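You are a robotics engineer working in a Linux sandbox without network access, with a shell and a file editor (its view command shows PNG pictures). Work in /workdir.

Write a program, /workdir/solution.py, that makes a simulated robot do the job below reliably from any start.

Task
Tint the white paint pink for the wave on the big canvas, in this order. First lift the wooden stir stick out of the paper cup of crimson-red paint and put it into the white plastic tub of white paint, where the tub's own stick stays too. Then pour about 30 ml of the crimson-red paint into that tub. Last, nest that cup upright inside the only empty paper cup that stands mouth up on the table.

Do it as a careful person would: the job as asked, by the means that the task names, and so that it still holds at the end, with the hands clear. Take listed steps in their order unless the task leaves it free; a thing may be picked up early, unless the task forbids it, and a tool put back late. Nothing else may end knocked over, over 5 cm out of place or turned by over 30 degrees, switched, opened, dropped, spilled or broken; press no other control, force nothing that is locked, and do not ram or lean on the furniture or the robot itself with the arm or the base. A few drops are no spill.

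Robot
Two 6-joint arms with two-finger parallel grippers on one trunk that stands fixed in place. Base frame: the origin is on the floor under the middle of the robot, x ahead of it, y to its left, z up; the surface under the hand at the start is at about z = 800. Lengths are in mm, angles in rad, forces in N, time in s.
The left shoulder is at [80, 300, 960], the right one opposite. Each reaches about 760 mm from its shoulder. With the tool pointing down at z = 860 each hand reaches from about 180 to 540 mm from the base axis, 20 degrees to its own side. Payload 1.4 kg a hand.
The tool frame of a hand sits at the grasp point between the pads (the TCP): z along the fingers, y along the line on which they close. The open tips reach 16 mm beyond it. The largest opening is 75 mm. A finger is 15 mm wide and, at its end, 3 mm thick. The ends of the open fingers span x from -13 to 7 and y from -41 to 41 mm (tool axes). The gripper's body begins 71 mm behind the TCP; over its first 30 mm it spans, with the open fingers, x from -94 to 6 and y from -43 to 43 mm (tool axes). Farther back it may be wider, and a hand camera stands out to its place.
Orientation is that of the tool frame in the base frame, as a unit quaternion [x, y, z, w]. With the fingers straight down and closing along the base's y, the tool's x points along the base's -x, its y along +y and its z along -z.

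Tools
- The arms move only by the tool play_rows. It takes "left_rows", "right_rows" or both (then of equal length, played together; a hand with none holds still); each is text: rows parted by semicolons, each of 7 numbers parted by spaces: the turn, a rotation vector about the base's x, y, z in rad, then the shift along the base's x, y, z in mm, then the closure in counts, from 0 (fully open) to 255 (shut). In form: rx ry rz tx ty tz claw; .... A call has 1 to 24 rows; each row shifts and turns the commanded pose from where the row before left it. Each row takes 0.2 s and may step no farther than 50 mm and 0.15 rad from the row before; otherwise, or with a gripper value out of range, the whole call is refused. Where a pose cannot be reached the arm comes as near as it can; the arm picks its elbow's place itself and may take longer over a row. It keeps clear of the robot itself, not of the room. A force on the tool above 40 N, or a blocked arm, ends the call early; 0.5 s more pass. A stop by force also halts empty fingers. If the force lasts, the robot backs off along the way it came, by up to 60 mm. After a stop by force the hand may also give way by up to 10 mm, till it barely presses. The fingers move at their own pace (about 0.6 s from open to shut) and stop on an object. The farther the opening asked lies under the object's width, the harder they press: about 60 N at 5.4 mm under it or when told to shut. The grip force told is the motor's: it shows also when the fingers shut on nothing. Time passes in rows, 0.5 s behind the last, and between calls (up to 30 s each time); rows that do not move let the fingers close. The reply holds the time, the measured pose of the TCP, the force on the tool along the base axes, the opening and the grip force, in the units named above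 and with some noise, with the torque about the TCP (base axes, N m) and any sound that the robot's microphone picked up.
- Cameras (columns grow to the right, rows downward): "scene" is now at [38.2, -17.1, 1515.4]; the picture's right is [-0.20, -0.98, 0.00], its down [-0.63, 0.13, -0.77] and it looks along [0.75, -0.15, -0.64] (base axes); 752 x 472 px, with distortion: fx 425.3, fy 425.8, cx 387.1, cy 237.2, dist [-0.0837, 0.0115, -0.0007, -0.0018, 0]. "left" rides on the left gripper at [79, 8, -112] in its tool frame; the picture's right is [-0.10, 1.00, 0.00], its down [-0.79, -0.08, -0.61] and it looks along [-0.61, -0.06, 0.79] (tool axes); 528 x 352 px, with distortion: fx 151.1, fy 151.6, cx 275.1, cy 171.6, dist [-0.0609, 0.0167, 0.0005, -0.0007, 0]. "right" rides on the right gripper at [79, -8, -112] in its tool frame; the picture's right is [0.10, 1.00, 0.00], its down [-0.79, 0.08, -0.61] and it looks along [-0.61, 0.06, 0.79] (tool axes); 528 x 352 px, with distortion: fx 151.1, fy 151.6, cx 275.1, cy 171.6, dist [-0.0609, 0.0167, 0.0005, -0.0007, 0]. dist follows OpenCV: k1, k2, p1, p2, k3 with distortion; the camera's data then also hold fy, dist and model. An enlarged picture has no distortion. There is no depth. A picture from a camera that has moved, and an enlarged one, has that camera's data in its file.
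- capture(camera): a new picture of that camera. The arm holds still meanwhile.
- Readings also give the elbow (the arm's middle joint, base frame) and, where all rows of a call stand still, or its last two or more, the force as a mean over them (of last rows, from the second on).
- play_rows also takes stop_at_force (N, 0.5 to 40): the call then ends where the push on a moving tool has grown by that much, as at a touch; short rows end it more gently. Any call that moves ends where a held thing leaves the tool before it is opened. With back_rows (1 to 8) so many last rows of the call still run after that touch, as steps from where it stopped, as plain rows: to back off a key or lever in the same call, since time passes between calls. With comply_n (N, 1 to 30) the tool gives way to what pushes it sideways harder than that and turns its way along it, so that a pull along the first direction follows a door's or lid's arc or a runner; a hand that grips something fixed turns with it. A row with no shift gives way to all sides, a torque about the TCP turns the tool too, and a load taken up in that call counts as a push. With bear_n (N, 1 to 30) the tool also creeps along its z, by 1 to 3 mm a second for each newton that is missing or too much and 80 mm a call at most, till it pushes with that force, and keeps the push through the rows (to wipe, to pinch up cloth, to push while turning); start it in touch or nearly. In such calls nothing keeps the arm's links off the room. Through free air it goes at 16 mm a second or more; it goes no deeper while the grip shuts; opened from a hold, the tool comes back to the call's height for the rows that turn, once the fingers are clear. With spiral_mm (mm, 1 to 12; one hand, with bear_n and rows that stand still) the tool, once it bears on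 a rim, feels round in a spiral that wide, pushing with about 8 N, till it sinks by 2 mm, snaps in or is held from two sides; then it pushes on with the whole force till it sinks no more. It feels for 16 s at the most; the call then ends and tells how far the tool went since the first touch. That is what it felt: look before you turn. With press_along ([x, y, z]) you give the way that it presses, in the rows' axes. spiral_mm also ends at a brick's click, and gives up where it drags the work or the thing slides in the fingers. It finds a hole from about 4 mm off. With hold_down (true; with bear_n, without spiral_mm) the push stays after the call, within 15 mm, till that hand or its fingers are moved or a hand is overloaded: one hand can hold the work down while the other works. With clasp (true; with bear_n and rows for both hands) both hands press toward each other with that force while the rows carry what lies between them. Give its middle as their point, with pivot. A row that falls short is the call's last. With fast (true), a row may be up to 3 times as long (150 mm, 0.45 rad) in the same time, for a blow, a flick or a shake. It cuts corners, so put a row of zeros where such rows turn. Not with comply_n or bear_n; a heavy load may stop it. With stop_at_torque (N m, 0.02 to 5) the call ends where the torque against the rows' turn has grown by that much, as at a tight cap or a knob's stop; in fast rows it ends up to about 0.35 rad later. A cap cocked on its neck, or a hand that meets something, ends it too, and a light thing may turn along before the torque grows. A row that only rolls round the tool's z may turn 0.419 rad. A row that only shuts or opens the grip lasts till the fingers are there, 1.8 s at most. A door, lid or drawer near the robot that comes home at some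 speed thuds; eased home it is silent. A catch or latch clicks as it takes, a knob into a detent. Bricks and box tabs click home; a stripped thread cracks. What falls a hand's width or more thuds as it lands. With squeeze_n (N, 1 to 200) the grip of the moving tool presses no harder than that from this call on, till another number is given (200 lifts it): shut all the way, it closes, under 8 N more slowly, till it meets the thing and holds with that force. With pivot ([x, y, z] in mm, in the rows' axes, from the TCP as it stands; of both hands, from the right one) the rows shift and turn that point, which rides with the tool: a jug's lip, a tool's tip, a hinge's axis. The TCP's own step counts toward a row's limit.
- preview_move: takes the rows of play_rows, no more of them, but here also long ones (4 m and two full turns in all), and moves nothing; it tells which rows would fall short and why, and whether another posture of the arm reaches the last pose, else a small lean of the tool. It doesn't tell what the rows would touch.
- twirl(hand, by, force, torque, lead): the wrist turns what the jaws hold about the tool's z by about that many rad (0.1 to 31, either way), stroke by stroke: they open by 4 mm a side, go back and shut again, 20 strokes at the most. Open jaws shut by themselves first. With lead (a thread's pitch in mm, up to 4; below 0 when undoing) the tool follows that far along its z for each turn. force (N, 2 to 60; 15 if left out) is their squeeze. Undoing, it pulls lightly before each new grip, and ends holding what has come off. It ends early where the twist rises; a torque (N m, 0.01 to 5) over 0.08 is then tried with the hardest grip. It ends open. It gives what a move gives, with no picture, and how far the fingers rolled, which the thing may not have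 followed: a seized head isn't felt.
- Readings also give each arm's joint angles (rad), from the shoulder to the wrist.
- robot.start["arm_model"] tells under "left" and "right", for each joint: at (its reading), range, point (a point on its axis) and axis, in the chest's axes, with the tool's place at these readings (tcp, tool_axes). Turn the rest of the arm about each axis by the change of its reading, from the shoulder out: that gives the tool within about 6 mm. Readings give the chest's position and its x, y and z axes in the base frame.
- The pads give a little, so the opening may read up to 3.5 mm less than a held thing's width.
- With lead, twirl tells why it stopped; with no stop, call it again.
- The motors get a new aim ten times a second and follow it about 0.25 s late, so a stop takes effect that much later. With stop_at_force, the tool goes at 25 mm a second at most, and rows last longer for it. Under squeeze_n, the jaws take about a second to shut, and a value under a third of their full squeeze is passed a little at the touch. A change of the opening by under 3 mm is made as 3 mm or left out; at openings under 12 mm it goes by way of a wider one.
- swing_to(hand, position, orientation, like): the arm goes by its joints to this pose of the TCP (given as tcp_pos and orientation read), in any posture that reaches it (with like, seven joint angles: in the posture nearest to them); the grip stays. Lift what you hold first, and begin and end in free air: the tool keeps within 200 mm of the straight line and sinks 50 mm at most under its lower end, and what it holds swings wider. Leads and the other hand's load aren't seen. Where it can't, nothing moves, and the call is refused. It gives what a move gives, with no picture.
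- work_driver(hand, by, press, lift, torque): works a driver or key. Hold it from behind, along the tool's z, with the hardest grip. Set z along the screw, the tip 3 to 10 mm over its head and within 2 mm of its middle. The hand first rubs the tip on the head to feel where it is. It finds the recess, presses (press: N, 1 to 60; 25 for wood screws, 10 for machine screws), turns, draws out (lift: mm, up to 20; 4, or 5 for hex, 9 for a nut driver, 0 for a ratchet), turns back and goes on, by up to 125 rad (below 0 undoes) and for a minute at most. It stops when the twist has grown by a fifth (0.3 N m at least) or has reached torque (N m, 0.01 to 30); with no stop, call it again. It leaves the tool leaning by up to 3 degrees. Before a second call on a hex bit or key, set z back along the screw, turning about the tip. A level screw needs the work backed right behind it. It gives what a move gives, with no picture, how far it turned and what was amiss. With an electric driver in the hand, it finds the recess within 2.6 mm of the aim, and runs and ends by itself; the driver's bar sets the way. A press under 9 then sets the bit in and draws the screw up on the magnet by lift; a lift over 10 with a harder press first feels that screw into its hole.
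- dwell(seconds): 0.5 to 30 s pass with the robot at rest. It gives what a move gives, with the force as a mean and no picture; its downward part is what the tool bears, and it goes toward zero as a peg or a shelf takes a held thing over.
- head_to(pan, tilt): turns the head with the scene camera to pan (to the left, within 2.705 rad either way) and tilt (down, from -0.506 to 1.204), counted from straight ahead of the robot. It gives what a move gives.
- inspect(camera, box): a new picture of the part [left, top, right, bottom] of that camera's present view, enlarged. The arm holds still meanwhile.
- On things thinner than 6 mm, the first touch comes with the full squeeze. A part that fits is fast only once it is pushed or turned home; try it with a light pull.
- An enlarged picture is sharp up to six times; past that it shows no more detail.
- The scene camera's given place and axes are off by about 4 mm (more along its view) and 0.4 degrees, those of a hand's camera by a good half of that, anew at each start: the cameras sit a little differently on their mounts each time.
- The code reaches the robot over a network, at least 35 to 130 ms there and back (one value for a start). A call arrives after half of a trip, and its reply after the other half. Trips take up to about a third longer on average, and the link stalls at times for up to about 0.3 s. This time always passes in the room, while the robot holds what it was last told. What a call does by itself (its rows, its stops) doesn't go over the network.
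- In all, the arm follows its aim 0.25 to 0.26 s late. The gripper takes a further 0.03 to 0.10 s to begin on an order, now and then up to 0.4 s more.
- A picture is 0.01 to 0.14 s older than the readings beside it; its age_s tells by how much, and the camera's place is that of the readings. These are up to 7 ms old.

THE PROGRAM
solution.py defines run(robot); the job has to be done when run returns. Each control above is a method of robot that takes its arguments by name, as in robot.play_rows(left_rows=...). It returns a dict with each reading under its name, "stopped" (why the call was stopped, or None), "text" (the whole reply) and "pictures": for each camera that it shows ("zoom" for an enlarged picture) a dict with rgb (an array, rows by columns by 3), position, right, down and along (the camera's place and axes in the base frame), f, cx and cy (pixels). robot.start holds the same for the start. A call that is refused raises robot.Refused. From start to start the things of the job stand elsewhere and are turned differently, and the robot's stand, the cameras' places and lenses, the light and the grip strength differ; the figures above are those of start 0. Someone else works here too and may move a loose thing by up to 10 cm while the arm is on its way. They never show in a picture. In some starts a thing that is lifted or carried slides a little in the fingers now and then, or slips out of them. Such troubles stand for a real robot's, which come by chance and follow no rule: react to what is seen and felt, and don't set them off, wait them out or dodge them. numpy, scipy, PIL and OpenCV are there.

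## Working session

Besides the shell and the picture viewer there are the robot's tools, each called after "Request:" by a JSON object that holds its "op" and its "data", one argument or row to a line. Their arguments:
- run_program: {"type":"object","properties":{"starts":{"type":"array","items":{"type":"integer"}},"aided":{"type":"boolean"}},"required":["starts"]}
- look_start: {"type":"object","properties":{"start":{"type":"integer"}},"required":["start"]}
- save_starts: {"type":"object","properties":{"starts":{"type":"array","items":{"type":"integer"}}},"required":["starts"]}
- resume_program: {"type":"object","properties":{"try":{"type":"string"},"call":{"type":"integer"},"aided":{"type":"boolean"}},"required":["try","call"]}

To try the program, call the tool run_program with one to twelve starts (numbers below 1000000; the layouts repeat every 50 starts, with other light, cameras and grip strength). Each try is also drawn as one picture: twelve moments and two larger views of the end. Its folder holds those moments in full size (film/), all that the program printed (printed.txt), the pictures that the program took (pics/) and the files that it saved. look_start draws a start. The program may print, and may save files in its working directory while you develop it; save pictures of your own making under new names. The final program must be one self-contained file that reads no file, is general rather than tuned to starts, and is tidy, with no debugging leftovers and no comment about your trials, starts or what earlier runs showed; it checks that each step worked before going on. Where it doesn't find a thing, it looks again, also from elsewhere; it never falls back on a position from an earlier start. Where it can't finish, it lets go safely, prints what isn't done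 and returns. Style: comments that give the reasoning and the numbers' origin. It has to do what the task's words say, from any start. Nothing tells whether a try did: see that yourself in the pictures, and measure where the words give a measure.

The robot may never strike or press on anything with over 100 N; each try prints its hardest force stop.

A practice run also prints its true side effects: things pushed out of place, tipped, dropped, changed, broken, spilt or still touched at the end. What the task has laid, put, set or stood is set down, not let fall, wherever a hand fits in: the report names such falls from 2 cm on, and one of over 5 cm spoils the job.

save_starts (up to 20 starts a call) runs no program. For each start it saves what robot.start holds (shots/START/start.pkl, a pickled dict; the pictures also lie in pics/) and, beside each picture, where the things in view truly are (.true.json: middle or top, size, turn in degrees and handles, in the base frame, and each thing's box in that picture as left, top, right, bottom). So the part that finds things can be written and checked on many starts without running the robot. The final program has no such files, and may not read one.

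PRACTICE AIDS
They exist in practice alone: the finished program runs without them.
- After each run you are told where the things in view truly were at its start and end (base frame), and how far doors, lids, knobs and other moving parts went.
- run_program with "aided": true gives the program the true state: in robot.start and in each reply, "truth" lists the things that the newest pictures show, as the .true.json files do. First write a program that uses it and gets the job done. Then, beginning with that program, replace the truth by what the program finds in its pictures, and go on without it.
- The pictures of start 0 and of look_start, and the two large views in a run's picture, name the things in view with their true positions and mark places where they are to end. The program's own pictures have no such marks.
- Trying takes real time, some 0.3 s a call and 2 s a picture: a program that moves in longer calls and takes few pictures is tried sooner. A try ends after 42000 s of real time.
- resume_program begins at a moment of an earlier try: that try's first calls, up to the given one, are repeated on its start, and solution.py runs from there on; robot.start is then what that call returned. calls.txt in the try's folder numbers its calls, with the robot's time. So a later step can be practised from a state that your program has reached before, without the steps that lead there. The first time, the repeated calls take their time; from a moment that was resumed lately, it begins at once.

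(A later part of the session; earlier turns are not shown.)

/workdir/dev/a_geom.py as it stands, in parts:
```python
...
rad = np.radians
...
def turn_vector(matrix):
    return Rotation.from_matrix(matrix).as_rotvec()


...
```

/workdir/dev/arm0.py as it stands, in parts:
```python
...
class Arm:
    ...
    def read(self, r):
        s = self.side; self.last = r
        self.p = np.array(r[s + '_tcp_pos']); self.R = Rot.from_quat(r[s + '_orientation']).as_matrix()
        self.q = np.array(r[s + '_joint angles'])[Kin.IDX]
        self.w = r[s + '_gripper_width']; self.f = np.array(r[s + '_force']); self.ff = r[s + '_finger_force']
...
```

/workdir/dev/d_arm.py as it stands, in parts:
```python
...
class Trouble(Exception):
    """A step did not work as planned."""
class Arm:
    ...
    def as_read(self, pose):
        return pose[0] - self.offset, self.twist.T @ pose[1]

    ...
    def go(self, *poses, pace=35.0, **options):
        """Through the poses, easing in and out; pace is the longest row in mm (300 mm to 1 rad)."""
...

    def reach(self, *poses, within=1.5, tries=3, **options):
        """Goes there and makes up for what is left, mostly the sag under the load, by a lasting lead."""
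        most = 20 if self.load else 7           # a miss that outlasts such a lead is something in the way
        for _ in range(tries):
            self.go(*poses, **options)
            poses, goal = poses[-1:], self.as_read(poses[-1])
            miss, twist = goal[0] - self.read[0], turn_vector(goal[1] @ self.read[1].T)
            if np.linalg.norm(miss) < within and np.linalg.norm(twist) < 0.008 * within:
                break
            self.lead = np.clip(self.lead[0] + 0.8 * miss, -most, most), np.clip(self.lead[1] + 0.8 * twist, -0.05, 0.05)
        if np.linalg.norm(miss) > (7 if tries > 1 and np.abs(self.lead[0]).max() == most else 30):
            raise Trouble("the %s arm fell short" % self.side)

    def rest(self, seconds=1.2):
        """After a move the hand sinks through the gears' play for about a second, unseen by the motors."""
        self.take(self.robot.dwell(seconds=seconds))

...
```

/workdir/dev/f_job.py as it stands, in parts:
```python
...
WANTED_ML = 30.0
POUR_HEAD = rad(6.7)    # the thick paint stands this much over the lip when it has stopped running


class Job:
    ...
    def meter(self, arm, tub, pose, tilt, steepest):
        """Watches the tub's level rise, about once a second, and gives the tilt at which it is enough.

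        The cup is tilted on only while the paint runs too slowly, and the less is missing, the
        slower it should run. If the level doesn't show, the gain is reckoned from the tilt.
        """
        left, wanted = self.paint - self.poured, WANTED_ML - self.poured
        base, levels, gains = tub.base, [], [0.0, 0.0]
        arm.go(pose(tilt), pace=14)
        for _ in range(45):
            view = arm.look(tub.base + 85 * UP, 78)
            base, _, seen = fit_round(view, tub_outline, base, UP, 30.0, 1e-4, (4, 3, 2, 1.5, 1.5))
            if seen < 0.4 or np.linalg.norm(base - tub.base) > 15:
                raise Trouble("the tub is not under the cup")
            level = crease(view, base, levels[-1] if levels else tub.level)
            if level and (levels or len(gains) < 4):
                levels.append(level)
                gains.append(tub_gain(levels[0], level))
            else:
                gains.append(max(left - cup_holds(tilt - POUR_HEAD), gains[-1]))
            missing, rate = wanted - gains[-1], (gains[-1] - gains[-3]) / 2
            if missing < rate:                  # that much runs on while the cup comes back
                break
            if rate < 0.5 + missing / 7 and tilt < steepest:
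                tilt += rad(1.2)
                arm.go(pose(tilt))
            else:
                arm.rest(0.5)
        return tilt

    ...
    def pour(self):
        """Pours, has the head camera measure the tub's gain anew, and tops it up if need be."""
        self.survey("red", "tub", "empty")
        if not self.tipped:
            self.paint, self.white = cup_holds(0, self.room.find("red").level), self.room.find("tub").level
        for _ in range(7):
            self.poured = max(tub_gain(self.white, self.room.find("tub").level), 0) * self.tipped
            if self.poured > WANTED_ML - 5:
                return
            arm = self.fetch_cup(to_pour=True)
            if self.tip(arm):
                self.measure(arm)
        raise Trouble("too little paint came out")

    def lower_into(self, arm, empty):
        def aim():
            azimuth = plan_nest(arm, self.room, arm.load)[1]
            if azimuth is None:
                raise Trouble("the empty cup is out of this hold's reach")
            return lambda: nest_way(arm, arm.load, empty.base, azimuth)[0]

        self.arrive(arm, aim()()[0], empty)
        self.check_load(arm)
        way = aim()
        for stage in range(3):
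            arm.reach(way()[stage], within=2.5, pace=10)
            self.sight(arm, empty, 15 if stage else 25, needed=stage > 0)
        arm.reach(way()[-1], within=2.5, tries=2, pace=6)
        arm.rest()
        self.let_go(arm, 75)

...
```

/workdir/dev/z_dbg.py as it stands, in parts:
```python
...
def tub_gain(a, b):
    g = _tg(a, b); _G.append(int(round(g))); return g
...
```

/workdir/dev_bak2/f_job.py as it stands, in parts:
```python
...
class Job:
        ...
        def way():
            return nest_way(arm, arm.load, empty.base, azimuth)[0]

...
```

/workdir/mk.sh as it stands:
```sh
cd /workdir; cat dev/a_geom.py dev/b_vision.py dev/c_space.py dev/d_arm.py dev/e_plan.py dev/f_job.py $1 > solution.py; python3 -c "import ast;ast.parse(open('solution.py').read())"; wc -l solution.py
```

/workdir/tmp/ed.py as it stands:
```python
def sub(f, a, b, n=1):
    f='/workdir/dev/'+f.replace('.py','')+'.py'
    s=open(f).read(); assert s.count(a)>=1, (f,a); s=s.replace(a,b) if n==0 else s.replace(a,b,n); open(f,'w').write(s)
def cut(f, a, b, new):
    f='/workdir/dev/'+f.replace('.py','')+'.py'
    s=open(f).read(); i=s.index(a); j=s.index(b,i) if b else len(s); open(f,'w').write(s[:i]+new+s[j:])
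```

```bash
cd /workdir/tmp; cat > e53.py <<'EOF'
from ed import *
cut('d_arm','    def reach(self','    def rest(self','''    def reach(self, *poses, within=1.5, tries=3, height=1.0, **options):
        """Goes there and makes up for what is left, mostly the sag under the load, by a lasting lead.

        A miss in height counts by the share `height`. Near full stretch the hand comes to rest up
        to 10 mm high or low by chance, and to chase that would only make it hop.
        """
        most = 20 if self.load else 7           # a miss that outlasts such a lead is something in the way
        for _ in range(tries):
            self.go(*poses, **options)
            poses, goal = poses[-1:], self.as_read(poses[-1])
            miss, twist = (goal[0] - self.read[0]) * [1, 1, height], turn_vector(goal[1] @ self.read[1].T)
            if np.linalg.norm(miss) < within and np.linalg.norm(twist) < 0.008 * within:
                break
            self.lead = np.clip(self.lead[0] + 0.8 * miss, -most, most), np.clip(self.lead[1] + 0.8 * twist, -0.05, 0.05)
        if np.linalg.norm(miss) > (7 if tries > 1 and np.abs(self.lead[0]).max() == most else 30):
            raise Trouble("the %s arm fell short" % self.side)

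''')
sub('f_job','''            arm.reach(way()[stage], within=2.5, pace=10)
''','''            arm.reach(way()[stage], within=3, height=0.35, pace=10)
''')
sub('f_job','''        arm.reach(way()[-1], within=2.5, tries=2, pace=6)
''','''        arm.reach(way()[-1], within=3, tries=2, height=0.6, pace=6)
''')
sub('f_job','''gains.append(tub_gain(levels[0], level))''','''gains.append(tub_gain(levels[0], level) / RUNNING_HIGH)''')
sub('f_job','''POUR_HEAD = rad(6.7)    # the thick paint stands this much over the lip when it has stopped running
''','''POUR_HEAD = rad(6.7)    # the paint is thick: the cup has to lean so much farther than for water
RUNNING_HIGH = 1.08     # a gain read while the paint runs, over the same gain read at rest
''')
sub('f_job','if self.poured > WANTED_ML - 5:','if self.poured > WANTED_ML - 4:')
EOF
python3 e53.py; cd ..; sh mk.sh dev/z_dbg.py; python3 tmp/mock.py 20 38
```

```text
1625 solution.py
20 stick l az-32 p20; set az-46 p35; cup r az-8 p19; down [606.  -9.]; cup l az-33 p24; pour az-41 as-80 m18; nest az-5 p24 h27 sl0 21s
38 stick l az-32 p25; set az-60 p40; cup l az-12 p19; pour az-40 as80 m18; nest az-13 p10 h33 sl9 9s
```

Request:
{"op": "run_program", "data": {
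  "starts": [170,188,187,160,51,53,55,56,57,58,59,61],
  "aided": true
}}

```text
start 170: the program ran to its end; ended at 286 s after 214 calls; force stops 0; side effects: none; picture: runs/039_start170/film.png
truly, at the start (base frame, mm): magenta stir stick middle [725.0, -62.0, 867.0], turned 148.0 degrees; white paint tub middle [560.0, -135.0, 854.0], turned 90.0 degrees; magenta paint cup middle [743.0, -73.0, 839.0], turned 90.0 degrees; empty paper cup middle [770.0, 107.0, 839.0], turned -68.0 degrees; white stir stick middle [557.0, -126.0, 861.0], turned 109.0 degrees; airbrush middle [572.0, 42.0, 808.0], turned 179.0 degrees; upturned paper cup middle [704.0, -178.0, 839.0], turned -50.0 degrees
truly, at the end (base frame, mm): magenta stir stick middle [542.0, -132.0, 863.0], turned 117.0 degrees; white paint tub middle [559.0, -135.0, 854.0], turned 89.0 degrees; magenta paint cup middle [766.0, 109.0, 870.0], turned 126.0 degrees; empty paper cup middle [766.0, 109.0, 839.0], turned -64.0 degrees; white stir stick middle [557.0, -126.0, 862.0], turned 110.0 degrees
truly, parts that move: airbrush trigger slides from 0 (shut) to 3 (open) mm: -0 at the start, -0 to -0 on the way, -0 at the end
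Setback: no clear way into the tub pot
Done: about 31 ml poured.
shut l 14.7 [703.1 -45.6 903.4] az-32 p20
TROUBLE 39 no clear way into the tub pot
release stick [ 571.6 -182.2  808.3] tilt 26.1
shut r 61.4 [749.1 -78.7 862.1] az-9 p24
release cup [612.3 -17.8 797.7] tilt 0.2
  true [613.0, -16.0, 842.0] 3 [800.0, 884.0]
shut l 59.5 [622.9 -19.1 862.4] az-39 p24
meter: paint 80 poured 0 tilt 65.2 (nom 66.3) true 66 0 1 2 3 8 11 13 15 21 25 27 28 28 29 28 34
poured 31.5
release cup [778.7 104.8 829.7] tilt 0.4
  true [765.0, 108.0, 871.0] 3 [830.0, 913.0]

start 188: the program ran to its end; ended at 207 s after 167 calls; force stops 0; side effects: none; picture: runs/039_start188/film.png
truly, at the start (base frame, mm): magenta stir stick middle [675.0, -12.0, 867.0], turned 148.0 degrees; white paint tub middle [510.0, -85.0, 854.0], turned 90.0 degrees; magenta paint cup middle [693.0, -23.0, 839.0], turned 90.0 degrees; empty paper cup middle [811.0, 124.0, 839.0], turned 3.0 degrees; white stir stick middle [507.0, -76.0, 861.0], turned 109.0 degrees; airbrush middle [522.0, 92.0, 808.0], turned 179.0 degrees; airbrush trigger middle [512.0, 65.0, 811.0], slid to -0.0 (shut 0.0, open 3.0); upturned paper cup middle [654.0, -128.0, 839.0], turned -50.0 degrees
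truly, at the end (base frame, mm): magenta stir stick middle [493.0, -80.0, 863.0], turned 112.0 degrees; white paint tub middle [510.0, -85.0, 854.0], turned 90.0 degrees; magenta paint cup middle [807.0, 127.0, 868.0], turned 86.0 degrees; empty paper cup middle [807.0, 127.0, 839.0], turned 3.0 degrees; white stir stick middle [507.0, -76.0, 862.0], turned 109.0 degrees
truly, parts that move: airbrush trigger slides from 0 (shut) to 3 (open) mm: -0 at the start, -0 to -0 on the way, -0 at the end
Done: about 30 ml poured.
shut l 14.5 [650.9   2.2 908.7] az-32 p25
release stick [ 500.5 -109.3  809.1] tilt 20.0
shut l 58.5 [688.4 -23.  869. ] az-12 p19
meter: paint 94 poured 0 tilt 64.7 (nom 62.1) true 64 0 0 0 1 2 1 5 6 8 12 15 20 22 24 25 26 28 30 32
poured 29.9
release cup [818.1 122.3 842.8] tilt 13.4
  true [807.0, 124.0, 883.0] 9 [838.0, 927.0]

start 187: the program ran to its end; ended at 210 s after 169 calls; force stops 0; side effects: none; picture: runs/039_start187/film.png
truly, at the start (base frame, mm): magenta stir stick middle [675.0, -12.0, 867.0], turned 148.0 degrees; white paint tub middle [510.0, -85.0, 854.0], turned 90.0 degrees; magenta paint cup middle [693.0, -23.0, 839.0], turned 90.0 degrees; empty paper cup middle [805.0, 137.0, 839.0], turned -99.0 degrees; white stir stick middle [507.0, -76.0, 861.0], turned 109.0 degrees; airbrush middle [522.0, 92.0, 808.0], turned 179.0 degrees; upturned paper cup middle [654.0, -128.0, 839.0], turned -50.0 degrees; blue stir stick middle [758.0, 32.0, 867.0], turned -173.0 degrees
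truly, at the end (base frame, mm): magenta stir stick middle [519.0, -65.0, 865.0], turned 130.0 degrees; white paint tub middle [510.0, -85.0, 854.0], turned 90.0 degrees; magenta paint cup middle [809.0, 138.0, 869.0], turned 87.0 degrees; empty paper cup middle [809.0, 138.0, 839.0], turned -102.0 degrees; white stir stick middle [507.0, -77.0, 862.0], turned 110.0 degrees
truly, parts that move: airbrush trigger slides from 0 (shut) to 3 (open) mm: -0 at the start, -0 to -0 on the way, -0 at the end; relief valve pull knob slides from 0 (shut) to 5 (open) mm: -0 at the start, -0 to -0 on the way, -0 at the end
Done: about 28 ml poured.
shut l 14.7 [652.3  -2.6 905.1] az-32 p25
release stick [543.2 -80.  806.9] tilt 12.5
shut l 58.9 [694.8 -29.6 869.7] az-12 p18
meter: paint 98 poured 0 tilt 61.1 (nom 61.0) true 62 0 0 0 0 1 2 5 5 9 13 17 18 21 24 26 28 30 31 32
poured 27.6
release cup [814.2 129.7 829.4] tilt 7.6
  true [803.0, 139.0, 869.0] 6 [825.0, 912.0]

start 160: the program ran to its end; ended at 204 s after 162 calls; force stops 0; side effects: none; picture: runs/039_start160/film.png
truly, at the start (base frame, mm): magenta stir stick middle [675.0, -62.0, 867.0], turned 148.0 degrees; white paint tub middle [510.0, -135.0, 854.0], turned 90.0 degrees; magenta paint cup middle [693.0, -73.0, 839.0], turned 90.0 degrees; empty paper cup middle [801.0, 110.0, 839.0], turned -4.0 degrees; white stir stick middle [507.0, -126.0, 861.0], turned 109.0 degrees; upturned paper cup middle [654.0, -178.0, 839.0], turned -50.0 degrees; airbrush middle [522.0, 42.0, 808.0], turned 179.0 degrees; airbrush trigger middle [512.0, 15.0, 811.0], slid to -0.0 (shut 0.0, open 3.0)
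truly, at the end (base frame, mm): magenta stir stick middle [496.0, -131.0, 863.0], turned 111.0 degrees; white paint tub middle [510.0, -135.0, 854.0], turned 90.0 degrees; magenta paint cup middle [797.0, 112.0, 868.0], turned 103.0 degrees; empty paper cup middle [797.0, 112.0, 839.0], turned -5.0 degrees; white stir stick middle [510.0, -125.0, 861.0], turned 111.0 degrees
truly, parts that move: airbrush trigger slides from 0 (shut) to 3 (open) mm: -0 at the start, -0 to -0 on the way, -0 at the end
Done: about 32 ml poured.
shut l 14.6 [652.7 -44.6 908.4] az-34 p24
release stick [ 490.7 -149.6  807.2] tilt 12.2
shut l 59.1 [690.7 -74.7 869.6] az-12 p18
meter: paint 97 poured 0 tilt 62.5 (nom 61.2) true 64 0 2 2 2 2 5 8 9 15 18 21 24 25 26 27 28 32
poured 32.3
release cup [804.3 112.2 829.5] tilt 2.8
  true [796.0, 114.0, 867.0] 1 [827.0, 907.0]

start 51: the program ran to its end; ended at 250 s after 184 calls; force stops 0; side effects: none; picture: runs/039_start51/film.png
truly, at the start (base frame, mm): magenta stir stick middle [675.0, -62.0, 867.0], turned 148.0 degrees; white paint tub middle [510.0, -135.0, 854.0], turned 90.0 degrees; magenta paint cup middle [693.0, -73.0, 839.0], turned 90.0 degrees; empty paper cup middle [753.0, 132.0, 839.0], turned -169.0 degrees; white stir stick middle [507.0, -126.0, 861.0], turned 109.0 degrees; upturned paper cup middle [654.0, -178.0, 839.0], turned -50.0 degrees; airbrush middle [522.0, 42.0, 808.0], turned 179.0 degrees; airbrush trigger middle [512.0, 15.0, 811.0], slid to -0.0 (shut 0.0, open 3.0)
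truly, at the end (base frame, mm): magenta stir stick middle [520.0, -116.0, 865.0], turned 124.0 degrees; white paint tub middle [510.0, -135.0, 854.0], turned 90.0 degrees; magenta paint cup middle [750.0, 135.0, 868.0], turned 104.0 degrees; empty paper cup middle [750.0, 135.0, 839.0], turned -174.0 degrees; white stir stick middle [506.0, -127.0, 861.0], turned 110.0 degrees
truly, parts that move: airbrush trigger slides from 0 (shut) to 3 (open) mm: -0 at the start, -0 to -0 on the way, -0 at the end
Done: about 30 ml poured.
shut l 14.5 [657.2 -45.8 908.4] az-32 p25
release stick [ 540.4 -137.1  809.1] tilt 20.1
shut l 58.7 [695.9 -71.  867.2] az-13 p19
meter: paint 107 poured 0 tilt 57.0 (nom 58.6) true 57 0 1 0 0 3 7 6 11 12 16 21 23 25 28 31
meter: paint 107 poured 24 tilt 57.0 (nom 58.6) true 57 0 1 1 2 5
poured 29.9
release cup [760.7 133.6 830. ] tilt 0.6
  true [753.0, 134.0, 872.0] 2 [831.0, 913.0]

start 53: the program ran to its end; ended at 354 s after 228 calls; force stops 5, the hardest at 40 N; side effects: magenta cup tipped; magenta cup is still touched; picture: runs/039_start53/film.png
truly, at the start (base frame, mm): magenta stir stick middle [625.0, -112.0, 867.0], turned 148.0 degrees; white paint tub middle [460.0, -185.0, 854.0], turned 90.0 degrees; magenta paint cup middle [643.0, -123.0, 839.0], turned 90.0 degrees; empty paper cup middle [759.0, 79.0, 839.0], turned -49.0 degrees; white stir stick middle [457.0, -176.0, 861.0], turned 109.0 degrees; upturned paper cup middle [604.0, -228.0, 839.0], turned -50.0 degrees; airbrush trigger middle [462.0, -35.0, 811.0], slid to -0.0 (shut 0.0, open 3.0); airbrush middle [472.0, -8.0, 808.0], turned 179.0 degrees; blue stir stick middle [708.0, -68.0, 867.0], turned -173.0 degrees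; blue paint cup middle [729.0, -66.0, 839.0], turned 90.0 degrees; large wet canvas middle [800.0, -500.0, 893.0], turned 90.0 degrees
truly, at the end (base frame, mm): magenta stir stick middle [469.0, -165.0, 865.0], turned 130.0 degrees; white paint tub middle [460.0, -185.0, 854.0], turned 90.0 degrees; magenta paint cup middle [581.0, -75.0, 866.0], turned 48.0 degrees; empty paper cup middle [760.0, 77.0, 839.0], turned -44.0 degrees; blue stir stick middle [707.0, -66.0, 866.0], turned -176.0 degrees; blue paint cup middle [729.0, -66.0, 839.0], turned 90.0 degrees; upturned paper cup middle [604.0, -228.0, 839.0], turned -50.0 degrees; airbrush trigger middle [462.0, -35.0, 811.0], slid to -0.0 (shut 0.0, open 3.0); airbrush middle [472.0, -8.0, 808.0], turned 179.0 degrees; white stir stick middle [457.0, -177.0, 862.0], turned 110.0 degrees; violet stir stick middle [834.0, -82.0, 867.0], turned 167.0 degrees; violet paint cup middle [855.0, -87.0, 839.0], turned 90.0 degrees; purple stir stick middle [939.0, -105.0, 866.0], turned 154.0 degrees; purple paint cup middle [959.0, -114.0, 839.0], turned 90.0 degrees; upturned paper cup middle [1010.0, -214.0, 839.0], turned -91.0 degrees
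truly, parts that move: airbrush trigger slides from 0 (shut) to 3 (open) mm: -0 at the start, -0 to -0 on the way, -0 at the end
the readings are from after the stop); the commanded pose is now the measured one
Setback: stopped in row 2 (left hand): the force on the tool passed its limit at 40 N (the readings are from after the stop); the commanded pose is now the measured one
Setback: the left arm fell short
Setback: the left arm fell short
Setback: the left arm fell short
Not done: the cup is not nested
shut l 14.5 [585.7 -94.6 905.8] az-28 p25
release stick [ 476.7 -182.2  808.8] tilt 20.2
TROUBLE 61 the red pot was moved
TROUBLE 74 the red pot was moved
shut l 60.6 [ 621.7 -116.   863.7] az-24 p28
meter: paint 84 poured 0 tilt 66.4 (nom 65.0) true 67 0 1 2 2 4 7 7 13 16 21 22 24 24 23 25 28 32
poured 32.3
STOPPED stopped in row 3 (left hand): the force on the tool passed its limit at 40 N (the readings are from after the stop); the commanded pose is now the measured one
TROUBLE 173 stopped in row 3 (left hand): the force on the tool passed its limit at 40 N (the readings are from after the stop); the commanded pose is now the measured one
STOPPED stopped in row 5 (left hand): the force on the tool passed its limit at 40 N (the readings are from after the stop); the commanded pose is now the measured one
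TROUBLE 176 stopped in row 5 (left hand): the force on the tool passed its limit at 40 N (the readings are from after the stop); the commanded pose is now the measured one
STOPPED stopped in row 7 (left hand): the force on the tool passed its limit at 40 N (the readings are from after the stop); the commanded pose is now the measured one
TROUBLE 179 stopped in row 7 (left hand): the force on the tool passed its limit at 40 N (the readings are from after the stop); the commanded pose is now the measured one
STOPPED stopped in row 3 (left hand): the force on the tool passed its limit at 40 N (the readings are from after the stop); the commanded pose is now the measured one
TROUBLE 182 stopped in row 3 (left hand): the force on the tool passed its limit at 40 N (the readings are from after the stop); the commanded pose is now the measured one
STOPPED stopped in row 2 (left hand): the force on the tool passed its limit at 40 N (the readings are from after the stop); the commanded pose is now the measured one
TROUBLE 186 stopped in row 2 (left hand): the force on the tool passed its limit at 40 N (the readings are from after the stop); the commanded pose is now the measured one
TROUBLE 191 the left arm fell short
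TROUBLE 208 the left arm fell short
TROUBLE 228 the left arm fell short

start 55: the program ran to its end; ended at 218 s after 175 calls; force stops 0; side effects: none; picture: runs/039_start55/film.png
truly, at the start (base frame, mm): magenta stir stick middle [675.0, -12.0, 867.0], turned 148.0 degrees; white paint tub middle [510.0, -85.0, 854.0], turned 90.0 degrees; magenta paint cup middle [693.0, -23.0, 839.0], turned 90.0 degrees; empty paper cup middle [683.0, 118.0, 839.0], turned -157.0 degrees; white stir stick middle [507.0, -76.0, 861.0], turned 109.0 degrees; airbrush middle [522.0, 92.0, 808.0], turned 179.0 degrees; airbrush trigger middle [512.0, 65.0, 811.0], slid to -0.0 (shut 0.0, open 3.0); upturned paper cup middle [654.0, -128.0, 839.0], turned -50.0 degrees
truly, at the end (base frame, mm): magenta stir stick middle [491.0, -78.0, 864.0], turned 106.0 degrees; white paint tub middle [510.0, -85.0, 854.0], turned 90.0 degrees; magenta paint cup middle [695.0, 115.0, 870.0], turned 87.0 degrees; empty paper cup middle [695.0, 115.0, 839.0], turned -153.0 degrees; white stir stick middle [508.0, -76.0, 861.0], turned 108.0 degrees
truly, parts that move: airbrush trigger slides from 0 (shut) to 3 (open) mm: -0 at the start, -0 to -0 on the way, -0 at the end
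Done: about 28 ml poured.
shut l 14.5 [656.7  -4.6 906.5] az-32 p25
release stick [ 490.8 -105.8  808.6] tilt 12.1
shut l 58.2 [693.4 -30.5 863.7] az-12 p24
meter: paint 89 poured 0 tilt 62.7 (nom 63.7) true 62 0 0 1 2 2 4 6 8 11 15 20 22 25 27 28 29 32
poured 28.4
release cup [689.9 110.8 832.8] tilt 0.4
  true [692.0, 118.0, 873.0] 3 [832.0, 915.0]

start 56: the program ran to its end; ended at 206 s after 172 calls; force stops 0; side effects: none; picture: runs/039_start56/film.png
truly, at the start (base frame, mm): magenta stir stick middle [625.0, -62.0, 867.0], turned 148.0 degrees; white paint tub middle [460.0, -135.0, 854.0], turned 90.0 degrees; magenta paint cup middle [643.0, -73.0, 839.0], turned 90.0 degrees; empty paper cup middle [668.0, 131.0, 839.0], turned 51.0 degrees; white stir stick middle [457.0, -126.0, 861.0], turned 109.0 degrees; upturned paper cup middle [604.0, -178.0, 839.0], turned -50.0 degrees; airbrush middle [472.0, 42.0, 808.0], turned 179.0 degrees; airbrush trigger middle [462.0, 15.0, 811.0], slid to -0.0 (shut 0.0, open 3.0); blue stir stick middle [708.0, -18.0, 867.0], turned -173.0 degrees; large wet canvas middle [800.0, -450.0, 893.0], turned 90.0 degrees; blue paint cup middle [729.0, -16.0, 839.0], turned 90.0 degrees
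truly, at the end (base frame, mm): magenta stir stick middle [469.0, -115.0, 865.0], turned 130.0 degrees; white paint tub middle [460.0, -135.0, 854.0], turned 90.0 degrees; magenta paint cup middle [668.0, 131.0, 868.0], turned 122.0 degrees; empty paper cup middle [668.0, 131.0, 839.0], turned 47.0 degrees; white stir stick middle [457.0, -127.0, 862.0], turned 109.0 degrees; upturned paper cup middle [604.0, -178.0, 839.0], turned -50.0 degrees
truly, parts that move: airbrush trigger slides from 0 (shut) to 3 (open) mm: -0 at the start, -0 to -0 on the way, -0 at the end
Done: about 34 ml poured.
shut l 14.6 [603.1 -45.8 906.2] az-32 p25
release stick [ 485.5 -135.   808.1] tilt 12.0
shut l 58.3 [642.9 -69.4 864.6] az-8 p24
meter: paint 93 poured 0 tilt 65.2 (nom 62.6) true 65 0 -1 -2 2 2 2 5 7 8 12 17 20 23 25 28 28 29 30 30 32 33
poured 33.8
release cup [668.3 126.7 830.8] tilt 0.1
  true [669.0, 132.0, 871.0] 1 [831.0, 911.0]

start 57: the program ran to its end; ended at 205 s after 167 calls; force stops 0; side effects: none; picture: runs/039_start57/film.png
truly, at the start (base frame, mm): magenta stir stick middle [625.0, -62.0, 867.0], turned 148.0 degrees; white paint tub middle [460.0, -135.0, 854.0], turned 90.0 degrees; magenta paint cup middle [643.0, -73.0, 839.0], turned 90.0 degrees; empty paper cup middle [720.0, 124.0, 839.0], turned 159.0 degrees; white stir stick middle [457.0, -126.0, 861.0], turned 109.0 degrees; upturned paper cup middle [604.0, -178.0, 839.0], turned -50.0 degrees; airbrush middle [472.0, 42.0, 808.0], turned 179.0 degrees; airbrush trigger middle [462.0, 15.0, 811.0], slid to -0.0 (shut 0.0, open 3.0); blue stir stick middle [708.0, -18.0, 867.0], turned -173.0 degrees; large wet canvas middle [800.0, -450.0, 893.0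], turned 90.0 degrees; blue paint cup middle [729.0, -16.0, 839.0], turned 90.0 degrees
truly, at the end (base frame, mm): magenta stir stick middle [439.0, -135.0, 864.0], turned 125.0 degrees; white paint tub middle [460.0, -135.0, 854.0], turned 90.0 degrees; magenta paint cup middle [721.0, 125.0, 868.0], turned 102.0 degrees; empty paper cup middle [721.0, 125.0, 839.0], turned 160.0 degrees; white stir stick middle [458.0, -126.0, 861.0], turned 109.0 degrees; upturned paper cup middle [604.0, -178.0, 839.0], turned -50.0 degrees
truly, parts that move: airbrush trigger slides from 0 (shut) to 3 (open) mm: -0 at the start, -0 to -0 on the way, -0 at the end
Done: about 31 ml poured.
shut l 14.6 [605.6 -42.1 904.6] az-30 p25
release stick [ 451.8 -162.6  806.2] tilt 20.2
shut l 59.2 [645.8 -69.4 864. ] az-14 p24
meter: paint 86 poured 0 tilt 65.9 (nom 64.5) true 66 0 0 -2 -1 0 2 3 6 10 11 16 20 22 24 25 27 27 30 31
poured 31.5
release cup [728.7 131.6 831.2] tilt 0.3
  true [719.0, 124.0, 872.0] 2 [831.0, 912.0]

start 58: the program ran to its end; ended at 199 s after 164 calls; force stops 0; side effects: none; picture: runs/039_start58/film.png
truly, at the start (base frame, mm): magenta stir stick middle [575.0, -62.0, 867.0], turned 148.0 degrees; white paint tub middle [410.0, -135.0, 854.0], turned 90.0 degrees; magenta paint cup middle [593.0, -73.0, 839.0], turned 90.0 degrees; empty paper cup middle [684.0, 125.0, 839.0], turned -144.0 degrees; white stir stick middle [407.0, -126.0, 861.0], turned 109.0 degrees; upturned paper cup middle [554.0, -178.0, 839.0], turned -50.0 degrees; airbrush middle [422.0, 42.0, 808.0], turned 179.0 degrees; airbrush trigger middle [412.0, 15.0, 811.0], slid to -0.0 (shut 0.0, open 3.0); large wet canvas middle [750.0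, -450.0, 893.0], turned 90.0 degrees; blue stir stick middle [658.0, -18.0, 867.0], turned -173.0 degrees; blue paint cup middle [679.0, -16.0, 839.0], turned 90.0 degrees
truly, at the end (base frame, mm): magenta stir stick middle [396.0, -131.0, 863.0], turned 111.0 degrees; white paint tub middle [410.0, -135.0, 854.0], turned 90.0 degrees; magenta paint cup middle [684.0, 124.0, 868.0], turned 100.0 degrees; empty paper cup middle [684.0, 124.0, 839.0], turned -151.0 degrees; white stir stick middle [410.0, -125.0, 861.0], turned 111.0 degrees; upturned paper cup middle [554.0, -178.0, 839.0], turned -50.0 degrees; upturned paper cup middle [554.0, -722.0, 839.0], turned -50.0 degrees; large wet canvas middle [750.0, -450.0, 893.0], turned 90.0 degrees
truly, parts that move: airbrush trigger slides from 0 (shut) to 3 (open) mm: -0 at the start, -0 to -0 on the way, -0 at the end
Done: about 31 ml poured.
shut l 14.6 [551.1 -45.9 908. ] az-30 p25
release stick [ 392.2 -150.9  808.7] tilt 12.4
shut l 59.2 [590.9 -74.3 864.4] az-8 p28
meter: paint 105 poured 0 tilt 61.5 (nom 59.3) true 61 0 2 1 2 3 1 4 5 8 11 17 18 22 23 25 25 27 30
poured 30.7
release cup [683.6 123.8 830.8] tilt 0.5
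  true [685.0, 125.0, 871.0] 1 [831.0, 911.0]

start 59: the program ran to its end; ended at 229 s after 169 calls; force stops 0; side effects: none; picture: runs/039_start59/film.png
truly, at the start (base frame, mm): magenta stir stick middle [675.0, -62.0, 867.0], turned 148.0 degrees; white paint tub middle [510.0, -135.0, 854.0], turned 90.0 degrees; magenta paint cup middle [693.0, -73.0, 839.0], turned 90.0 degrees; empty paper cup middle [617.0, 143.0, 839.0], turned -178.0 degrees; white stir stick middle [507.0, -126.0, 861.0], turned 109.0 degrees; upturned paper cup middle [654.0, -178.0, 839.0], turned -50.0 degrees; airbrush middle [522.0, 42.0, 808.0], turned 179.0 degrees; airbrush trigger middle [512.0, 15.0, 811.0], slid to -0.0 (shut 0.0, open 3.0)
truly, at the end (base frame, mm): magenta stir stick middle [493.0, -132.0, 863.0], turned 117.0 degrees; white paint tub middle [510.0, -135.0, 854.0], turned 90.0 degrees; magenta paint cup middle [618.0, 143.0, 869.0], turned 135.0 degrees; empty paper cup middle [618.0, 143.0, 839.0], turned -178.0 degrees; white stir stick middle [509.0, -126.0, 862.0], turned 111.0 degrees
truly, parts that move: airbrush trigger slides from 0 (shut) to 3 (open) mm: -0 at the start, -0 to -0 on the way, -0 at the end
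Done: about 28 ml poured.
shut l 14.8 [654.3 -39.  906.9] az-32 p25
release stick [ 509.9 -156.4  808.3] tilt 20.3
shut r 59.3 [696.6 -67.2 865.8] az-16 p24
meter: paint 87 poured 0 tilt 63.3 (nom 64.3) true 63 0 1 0 1 3 5 8 11 16 21 22 24 25 27 29 31
poured 28.4
release cup [621.8 148.5 827. ] tilt 0.3
  true [617.0, 142.0, 867.0] 1 [827.0, 907.0]

start 61: the program ran to its end; ended at 219 s after 171 calls; force stops 0; side effects: none; picture: runs/039_start61/film.png
truly, at the start (base frame, mm): magenta stir stick middle [675.0, -62.0, 867.0], turned 148.0 degrees; white paint tub middle [510.0, -135.0, 854.0], turned 90.0 degrees; magenta paint cup middle [693.0, -73.0, 839.0], turned 90.0 degrees; empty paper cup middle [706.0, 74.0, 839.0], turned -164.0 degrees; white stir stick middle [507.0, -126.0, 861.0], turned 109.0 degrees; upturned paper cup middle [654.0, -178.0, 839.0], turned -50.0 degrees; airbrush middle [522.0, 42.0, 808.0], turned 179.0 degrees; airbrush trigger middle [512.0, 15.0, 811.0], slid to -0.0 (shut 0.0, open 3.0)
truly, at the end (base frame, mm): magenta stir stick middle [496.0, -131.0, 863.0], turned 111.0 degrees; white paint tub middle [510.0, -135.0, 854.0], turned 90.0 degrees; magenta paint cup middle [709.0, 72.0, 869.0], turned 136.0 degrees; empty paper cup middle [709.0, 72.0, 839.0], turned -166.0 degrees; white stir stick middle [510.0, -125.0, 861.0], turned 111.0 degrees
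truly, parts that move: airbrush trigger slides from 0 (shut) to 3 (open) mm: -0 at the start, -0 to -0 on the way, -0 at the end
Done: about 31 ml poured.
shut l 14.6 [656.4 -43.3 908.3] az-32 p20
release stick [ 499.6 -148.7  807.9] tilt 12.1
shut r 59.5 [698.7 -68.1 867.4] az-10 p19
meter: paint 93 poured 0 tilt 65.0 (nom 62.4) true 65 0 1 2 2 1 2 1 5 9 11 15 16 17 19 26 25 32
poured 30.7
release cup [713.8  74.3 828.9] tilt 0.5
  true [709.0, 72.0, 870.0] 1 [830.0, 910.0]
```

```bash
cd /workdir; awk '$1>=52 && $1<=110' runs/039_start53/log.txt | grep -v weak | uniq | cut -c1-250; echo ...; awk '$1>=150' runs/039_start53/log.txt | grep -v weak | uniq | cut -c1-200
```

```text
 58 survey [('other', [714.0, -66.0], [184.0], 38.6, 0), ('empty', [745.0, 77.0], [], 26.8, 0), ('red', [631.0, -121.0], [], 39.4, 0), ('other', [837.0, -87.0], [166.0], 40.4, 0), ('other', [937.0, -113.0], [152.0], 46.4, 0), ('tub', [449.0, -183.0],
 60 reach l [552.8 -85.2 988.5] az-24 p28 miss [-0.   0.7  0.6] tw [-0.1  0.1 -0.1] lead [0. 0. 0.] slack 50
 61 TROUBLE 61 the red pot was moved
 64 reach l [ 320.  430. 1040.] az10 p45 miss [0.7 0.1 0.4] tw [ 0.1  0.1 -0. ] lead [0. 0. 0.] slack 139
 71 survey [('other', [714.0, -66.0], [184.0], 38.6, 0), ('empty', [745.0, 77.0], [], 26.7, 0), ('red', [631.0, -121.0], [], 39.4, 0), ('other', [837.0, -87.0], [166.0], 40.3, 0), ('other', [937.0, -114.0], [152.0], 46.4, 0), ('tub', [449.0, -183.0],
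 73 reach l [552.8 -85.2 988.5] az-24 p28 miss [0.3 0.7 0.3] tw [-0.1  0.  -0. ] lead [0. 0. 0.] slack 51
 74 TROUBLE 74 the red pot was moved
 77 reach l [ 320.  430. 1040.] az10 p45 miss [-0.2 -0.8 -1. ] tw [-0.1  0.3  0.1] lead [0. 0. 0.] slack 139
 84 survey [('other', [714.0, -66.0], [184.0], 38.6, 0), ('empty', [745.0, 77.0], [], 26.8, 0), ('red', [631.0, -121.0], [], 39.4, 0), ('other', [837.0, -87.0], [166.0], 40.4, 0), ('other', [937.0, -114.0], [152.0], 46.4, 0), ('tub', [449.0, -183.0],
 86 reach l [552.8 -85.3 988.5] az-24 p28 miss [-0.5 -0.9 -0. ] tw [ 0.1  0.3 -0.1] lead [0. 0. 0.] slack 49
 89   sight [2.2 5.9 4.5] ax [-1.7  0.1] off [ -2.2  14.4 -28.6] twist [5.3 4.1 0. ] tcp-base [-75.1  27.9 186.6]
 91 reach l [584.7 -99.7 923.5] az-24 p28 miss [-0.6  1.  -0.1] tw [-0.2 -0.1 -0. ] lead [0. 0. 0.] slack 53
 93   sight [0.7 2.3 0.4] ax [-0.1 -0.1] off [ -2.7  12.4 -29. ] twist [ 5.1  4.1 -0. ] tcp-base [-47.   19.9 122.8]
 95 reach l [ 591.1 -102.6  881.8] az-24 p28 miss [ 0.2  0.2 -0.5] tw [0.1 0.2 0. ] lead [ 1.7 -1.8  2.1] slack 55
 97   sight [-1.3 -0.5  0.4] ax [-0.3 -0.1] off [ -1.1  13.  -29.2] twist [ 5.1  4.4 -0. ] tcp-base [-37.5  18.7  81.3]
100 reach l [ 608.8 -110.6  871.5] az-24 p28 miss [ 3.7 -2.4  9. ] tw [-0.7 -1.2  0. ] lead [-0.2 -0.4 -0.2] slack 38
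102   sight [1.  0.1 2.4] ax [-0.1  0.1] off [ -2.   12.9 -31.6] twist [ 5.1  4.5 -0. ] tcp-base [-18.6   7.3  79.5]
103 reach l [ 623.3 -117.2  863. ] az-24 p28 miss [-0.3  0.6 -2. ] tw [ 0.1 -0.1  0.2] lead [-0.2 -0.4 -0.2] slack 26
105   sight [ 1.1 -1.3 -2.1] ax [ 0.4 -0.2] off [ -3.5  14.4 -29.6] twist [ 4.9  4.1 -0. ] tcp-base [-9.   5.4 63.2]
108 shut l 60.6 [ 621.7 -116.   863.7] az-24 p28
109    TRUTH magenta paint cup [593.0, -96.0, 947.0] 92.0 1 [907.0, 987.0]
110   load cup [51.7  0.4 38.6] [ -0.2 -28. ] w 60.6
...
151    TRUTH magenta paint cup [488.0, -167.0, 971.0] 88.0 67 [915.0, 1027.0]
154 meter: paint 84 poured 0 tilt 66.4 (nom 65.0) true 67 0 1 2 2 4 7 7 13 16 21 22 24 24 23 25 28 32
155    TRUTH magenta paint cup [484.0, -164.0, 970.0] 72.0 45 [911.0, 1030.0]
157    TRUTH magenta paint cup [468.0, -175.0, 962.0] 66.0 1 [921.0, 1002.0]
158    TRUTH magenta paint cup [467.0, -175.0, 975.0] 66.0 2 [935.0, 1016.0]
159    TRUTH magenta paint cup [703.0, 76.0, 937.0] 100.0 8 [892.0, 981.0]
159 reach l [ 711.3   86.3 1005. ] az-18 p29 miss [0.7 0.9 5.7] tw [-1.  -0.3  0.3] lead [ 1.6 -1.   4.9] slack 7
160 poured 32.3
160 survey [('other', [714.0, -66.0], [184.0], 38.6, 0), ('empty', [745.0, 77.0], [], 26.8, 0), ('other', [837.0, -87.0], [166.0], 40.4, 0), ('other', [937.0, -114.0], [152.0], 46.4, 0), ('tub', [449.
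161    TRUTH magenta paint cup [705.0, 75.0, 952.0] 100.0 7 [908.0, 997.0]
161   load cup [52.2  0.2 37.6] [ -0.1 -28.5] w 60.4
162    TRUTH magenta paint cup [678.0, 86.0, 1039.0] 99.0 8 [994.0, 1084.0]
162 reach l [ 646.9  108.8 1005.8] az-18 p28 miss [ 2.   0.7 -7.6] tw [0.4 1.3 0.3] lead [ 0.  -1.6 11. ] slack 67
164    TRUTH magenta paint cup [658.0, 93.0, 971.0] 99.0 5 [927.0, 1014.0]
165   sight [23.8 28.7  7.1] ax [-2.7 -4. ] off [ -8.1   2.8 -29.5] twist [ 2.7  5.8 -0.2] tcp-base [-110.2   17.2  195.1]
166   load cup [51.3  0.2 38.8] [ -0.  -28.4] w 60.4
167    TRUTH magenta paint cup [731.0, 91.0, 943.0] 89.0 1 [902.0, 983.0]
168    TRUTH magenta paint cup [736.0, 91.0, 956.0] 89.0 3 [914.0, 997.0]
169    TRUTH magenta paint cup [734.0, 93.0, 955.0] 89.0 2 [914.0, 995.0]
169 reach l [714.2  93.2 973.6] az-28 p28 miss [0.7 0.9 6.4] tw [ 0.2 -0.4  0.2] lead [ 1.9 -0.6 10.7] slack 12
171   sight [ 5.3 -0.7  1.1] ax [ 0.1 -0.4] off [-13.5   4.8 -30.8] twist [ 2.3  5.7 -0.2] tcp-base [-35.5  19.1 178.6]
172    TRUTH magenta paint cup [749.0, 87.0, 917.0] 90.0 0 [878.0, 957.0]
173    TRUTH magenta paint cup [732.0, 92.0, 908.0] 90.0 14 [859.0, 957.0]
173    TRUTH empty paper cup [744.0, 87.0, 846.0] -50.0 23 [793.0, 899.0]
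173 STOPPED stopped in row 3 (left hand): the force on the tool passed its limit at 40 N (the readings are from after the stop); the commanded pose is now the measured one
173    NOTE {'stops so far': '1, the hardest at 40 N', 'stopped in row 3 (left hand)': 'the force on the tool passed its limit at 40 N (the readings are from after the stop); the commanded pose is now
173 TROUBLE 173 stopped in row 3 (left hand): the force on the tool passed its limit at 40 N (the readings are from after the stop); the commanded pose is now the measured one
174    TRUTH empty paper cup [741.0, 88.0, 845.0] -48.0 16 [795.0, 894.0]
174    NOTE {'stops so far': '1, the hardest at 40 N'}
174 shut l 60.4 [726.1  85.  934.2] az-28 p29
175    NOTE {'stops so far': '1, the hardest at 40 N'}
176    TRUTH magenta paint cup [712.0, 95.0, 906.0] 89.0 16 [856.0, 956.0]
176    TRUTH empty paper cup [734.0, 89.0, 846.0] -49.0 29 [789.0, 904.0]
176 STOPPED stopped in row 5 (left hand): the force on the tool passed its limit at 40 N (the readings are from after the stop); the commanded pose is now the measured one
176    NOTE {'stops so far': '2, the hardest at 40 N', 'stopped in row 5 (left hand)': 'the force on the tool passed its limit at 40 N (the readings are from after the stop); the commanded pose is now
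176 TROUBLE 176 stopped in row 5 (left hand): the force on the tool passed its limit at 40 N (the readings are from after the stop); the commanded pose is now the measured one
177    TRUTH magenta paint cup [714.0, 94.0, 904.0] 89.0 18 [854.0, 955.0]
177    NOTE {'stops so far': '2, the hardest at 40 N'}
177 shut l 60.6 [708.6  87.6 926.9] az-29 p34
178    NOTE {'stops so far': '2, the hardest at 40 N'}
179    TRUTH magenta paint cup [668.0, 105.0, 965.0] 89.0 23 [912.0, 1018.0]
179    TRUTH empty paper cup [760.0, 77.0, 839.0] -44.0 0 [800.0, 878.0]
179 STOPPED stopped in row 7 (left hand): the force on the tool passed its limit at 40 N (the readings are from after the stop); the commanded pose is now the measured one
179    NOTE {'stops so far': '3, the hardest at 40 N', 'stopped in row 7 (left hand)': 'the force on the tool passed its limit at 40 N (the readings are from after the stop); the commanded pose is now
179 TROUBLE 179 stopped in row 7 (left hand): the force on the tool passed its limit at 40 N (the readings are from after the stop); the commanded pose is now the measured one
180    TRUTH magenta paint cup [670.0, 104.0, 963.0] 89.0 23 [910.0, 1016.0]
180    NOTE {'stops so far': '3, the hardest at 40 N'}
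180 shut l 60.4 [667.   98.8 987.3] az-30 p39
181    NOTE {'stops so far': '3, the hardest at 40 N'}
182    TRUTH magenta paint cup [644.0, 110.0, 951.0] 88.0 29 [896.0, 1006.0]
182 STOPPED stopped in row 3 (left hand): the force on the tool passed its limit at 40 N (the readings are from after the stop); the commanded pose is now the measured one
182    NOTE {'stops so far': '4, the hardest at 40 N', 'stopped in row 3 (left hand)': 'the force on the tool passed its limit at 40 N (the readings are from after the stop); the commanded pose is now
182 TROUBLE 182 stopped in row 3 (left hand): the force on the tool passed its limit at 40 N (the readings are from after the stop); the commanded pose is now the measured one
183    TRUTH magenta paint cup [654.0, 108.0, 966.0] 88.0 26 [912.0, 1020.0]
183    NOTE {'stops so far': '4, the hardest at 40 N'}
183 shut l 60.4 [650.3 101.7 978.6] az-32 p43
184    TRUTH magenta paint cup [651.0, 109.0, 954.0] 88.0 28 [900.0, 1009.0]
184    NOTE {'stops so far': '4, the hardest at 40 N'}
185    TRUTH magenta paint cup [621.0, 116.0, 978.0] 87.0 31 [922.0, 1033.0]
185    NOTE {'stops so far': '4, the hardest at 40 N'}
186    TRUTH magenta paint cup [618.0, 117.0, 980.0] 87.0 32 [924.0, 1036.0]
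186 STOPPED stopped in row 2 (left hand): the force on the tool passed its limit at 40 N (the readings are from after the stop); the commanded pose is now the measured one
186    NOTE {'stops so far': '5, the hardest at 40 N', 'stopped in row 2 (left hand)': 'the force on the tool passed its limit at 40 N (the readings are from after the stop); the commanded pose is now
186 TROUBLE 186 stopped in row 2 (left hand): the force on the tool passed its limit at 40 N (the readings are from after the stop); the commanded pose is now the measured one
187    TRUTH magenta paint cup [616.0, 118.0, 965.0] 87.0 34 [909.0, 1021.0]
187    NOTE {'stops so far': '5, the hardest at 40 N'}
187 shut l 60.4 [618.6 111.4 983.8] az-34 p49
188    NOTE {'stops so far': '5, the hardest at 40 N'}
189    TRUTH magenta paint cup [581.0, 127.0, 972.0] 86.0 40 [915.0, 1030.0]
189    NOTE {'stops so far': '5, the hardest at 40 N'}
190    TRUTH magenta paint cup [481.0, 270.0, 1020.0] 107.0 25 [966.0, 1075.0]
190    NOTE {'stops so far': '5, the hardest at 40 N'}
191    TRUTH magenta paint cup [332.0, 410.0, 994.0] 127.0 20 [944.0, 1043.0]
191    NOTE {'stops so far': '5, the hardest at 40 N'}
191 TROUBLE 191 the left arm fell short
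192    NOTE {'stops so far': '5, the hardest at 40 N'}
192 shut l 60.4 [ 309.1  429.1 1008.5] az9 p35
193    NOTE {'stops so far': '5, the hardest at 40 N'}
194    NOTE {'stops so far': '5, the hardest at 40 N'}
194 shut l 60.4 [ 309.   429.1 1008.4] az9 p35
195    NOTE {'stops so far': '5, the hardest at 40 N'}
203 survey [('empty', [746.0, 75.0], [], 26.2, 0), ('other', [714.0, -66.0], [182.0], 38.6, 0), ('other', [837.0, -87.0], [166.0], 40.2, 0), ('other', [416.0, 522.0], [], None, 0), ('other', [937.0, -
204    TRUTH magenta paint cup [457.0, 172.0, 975.0] 88.0 18 [923.0, 1026.0]
204    NOTE {'stops so far': '5, the hardest at 40 N'}
205    TRUTH magenta paint cup [573.0, -70.0, 927.0] 48.0 23 [873.0, 981.0]
205    NOTE {'stops so far': '5, the hardest at 40 N'}
206    TRUTH magenta paint cup [579.0, -77.0, 846.0] 47.0 41 [786.0, 906.0]
206    NOTE {'stops so far': '5, the hardest at 40 N'}
207    TRUTH magenta paint cup [579.0, -71.0, 857.0] 49.0 40 [798.0, 916.0]
207    NOTE {'stops so far': '5, the hardest at 40 N'}
208    TRUTH magenta paint cup [583.0, -75.0, 871.0] 49.0 39 [812.0, 930.0]
208    NOTE {'stops so far': '5, the hardest at 40 N'}
208 TROUBLE 208 the left arm fell short
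209    NOTE {'stops so far': '5, the hardest at 40 N'}
209 shut l 59.8 [567.9 -90.2 879.9] az-68 p29
210    NOTE {'stops so far': '5, the hardest at 40 N'}
211    NOTE {'stops so far': '5, the hardest at 40 N'}
211 shut l 59.8 [567.9 -90.3 880. ] az-68 p29
212    NOTE {'stops so far': '5, the hardest at 40 N'}
213    TRUTH magenta paint cup [579.0, -72.0, 971.0] 49.0 40 [912.0, 1031.0]
213    NOTE {'stops so far': '5, the hardest at 40 N'}
214    TRUTH magenta paint cup [452.0, 168.0, 984.0] 87.0 40 [926.0, 1042.0]
214    NOTE {'stops so far': '5, the hardest at 40 N'}
215    TRUTH magenta paint cup [334.0, 403.0, 1018.0] 126.0 43 [963.0, 1072.0]
215    NOTE {'stops so far': '5, the hardest at 40 N'}
215 reach l [ 320.  430. 1040.] az10 p28 miss [ -0.   -3.3 -16.9] tw [-4.9  2.5 -0.7] lead [ 8.5  0.4 20. ] slack 149
223 survey [('empty', [746.0, 75.0], [], 26.6, 0), ('other', [714.0, -66.0], [182.0], 38.6, 0), ('other', [837.0, -87.0], [166.0], 40.2, 0), ('other', [443.0, 541.0], [], None, 0), ('other', [937.0, -
224    TRUTH magenta paint cup [453.0, 171.0, 989.0] 87.0 40 [931.0, 1047.0]
224    NOTE {'stops so far': '5, the hardest at 40 N'}
225    TRUTH magenta paint cup [569.0, -64.0, 944.0] 48.0 46 [884.0, 1004.0]
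225    NOTE {'stops so far': '5, the hardest at 40 N'}
226    TRUTH magenta paint cup [584.0, -76.0, 859.0] 48.0 43 [798.0, 920.0]
226    NOTE {'stops so far': '5, the hardest at 40 N'}
227    TRUTH magenta paint cup [579.0, -74.0, 858.0] 48.0 43 [798.0, 918.0]
227    NOTE {'stops so far': '5, the hardest at 40 N'}
228    TRUTH magenta paint cup [581.0, -75.0, 866.0] 48.0 42 [807.0, 926.0]
228    NOTE {'stops so far': '5, the hardest at 40 N'}
228 TROUBLE 228 the left arm fell short
```

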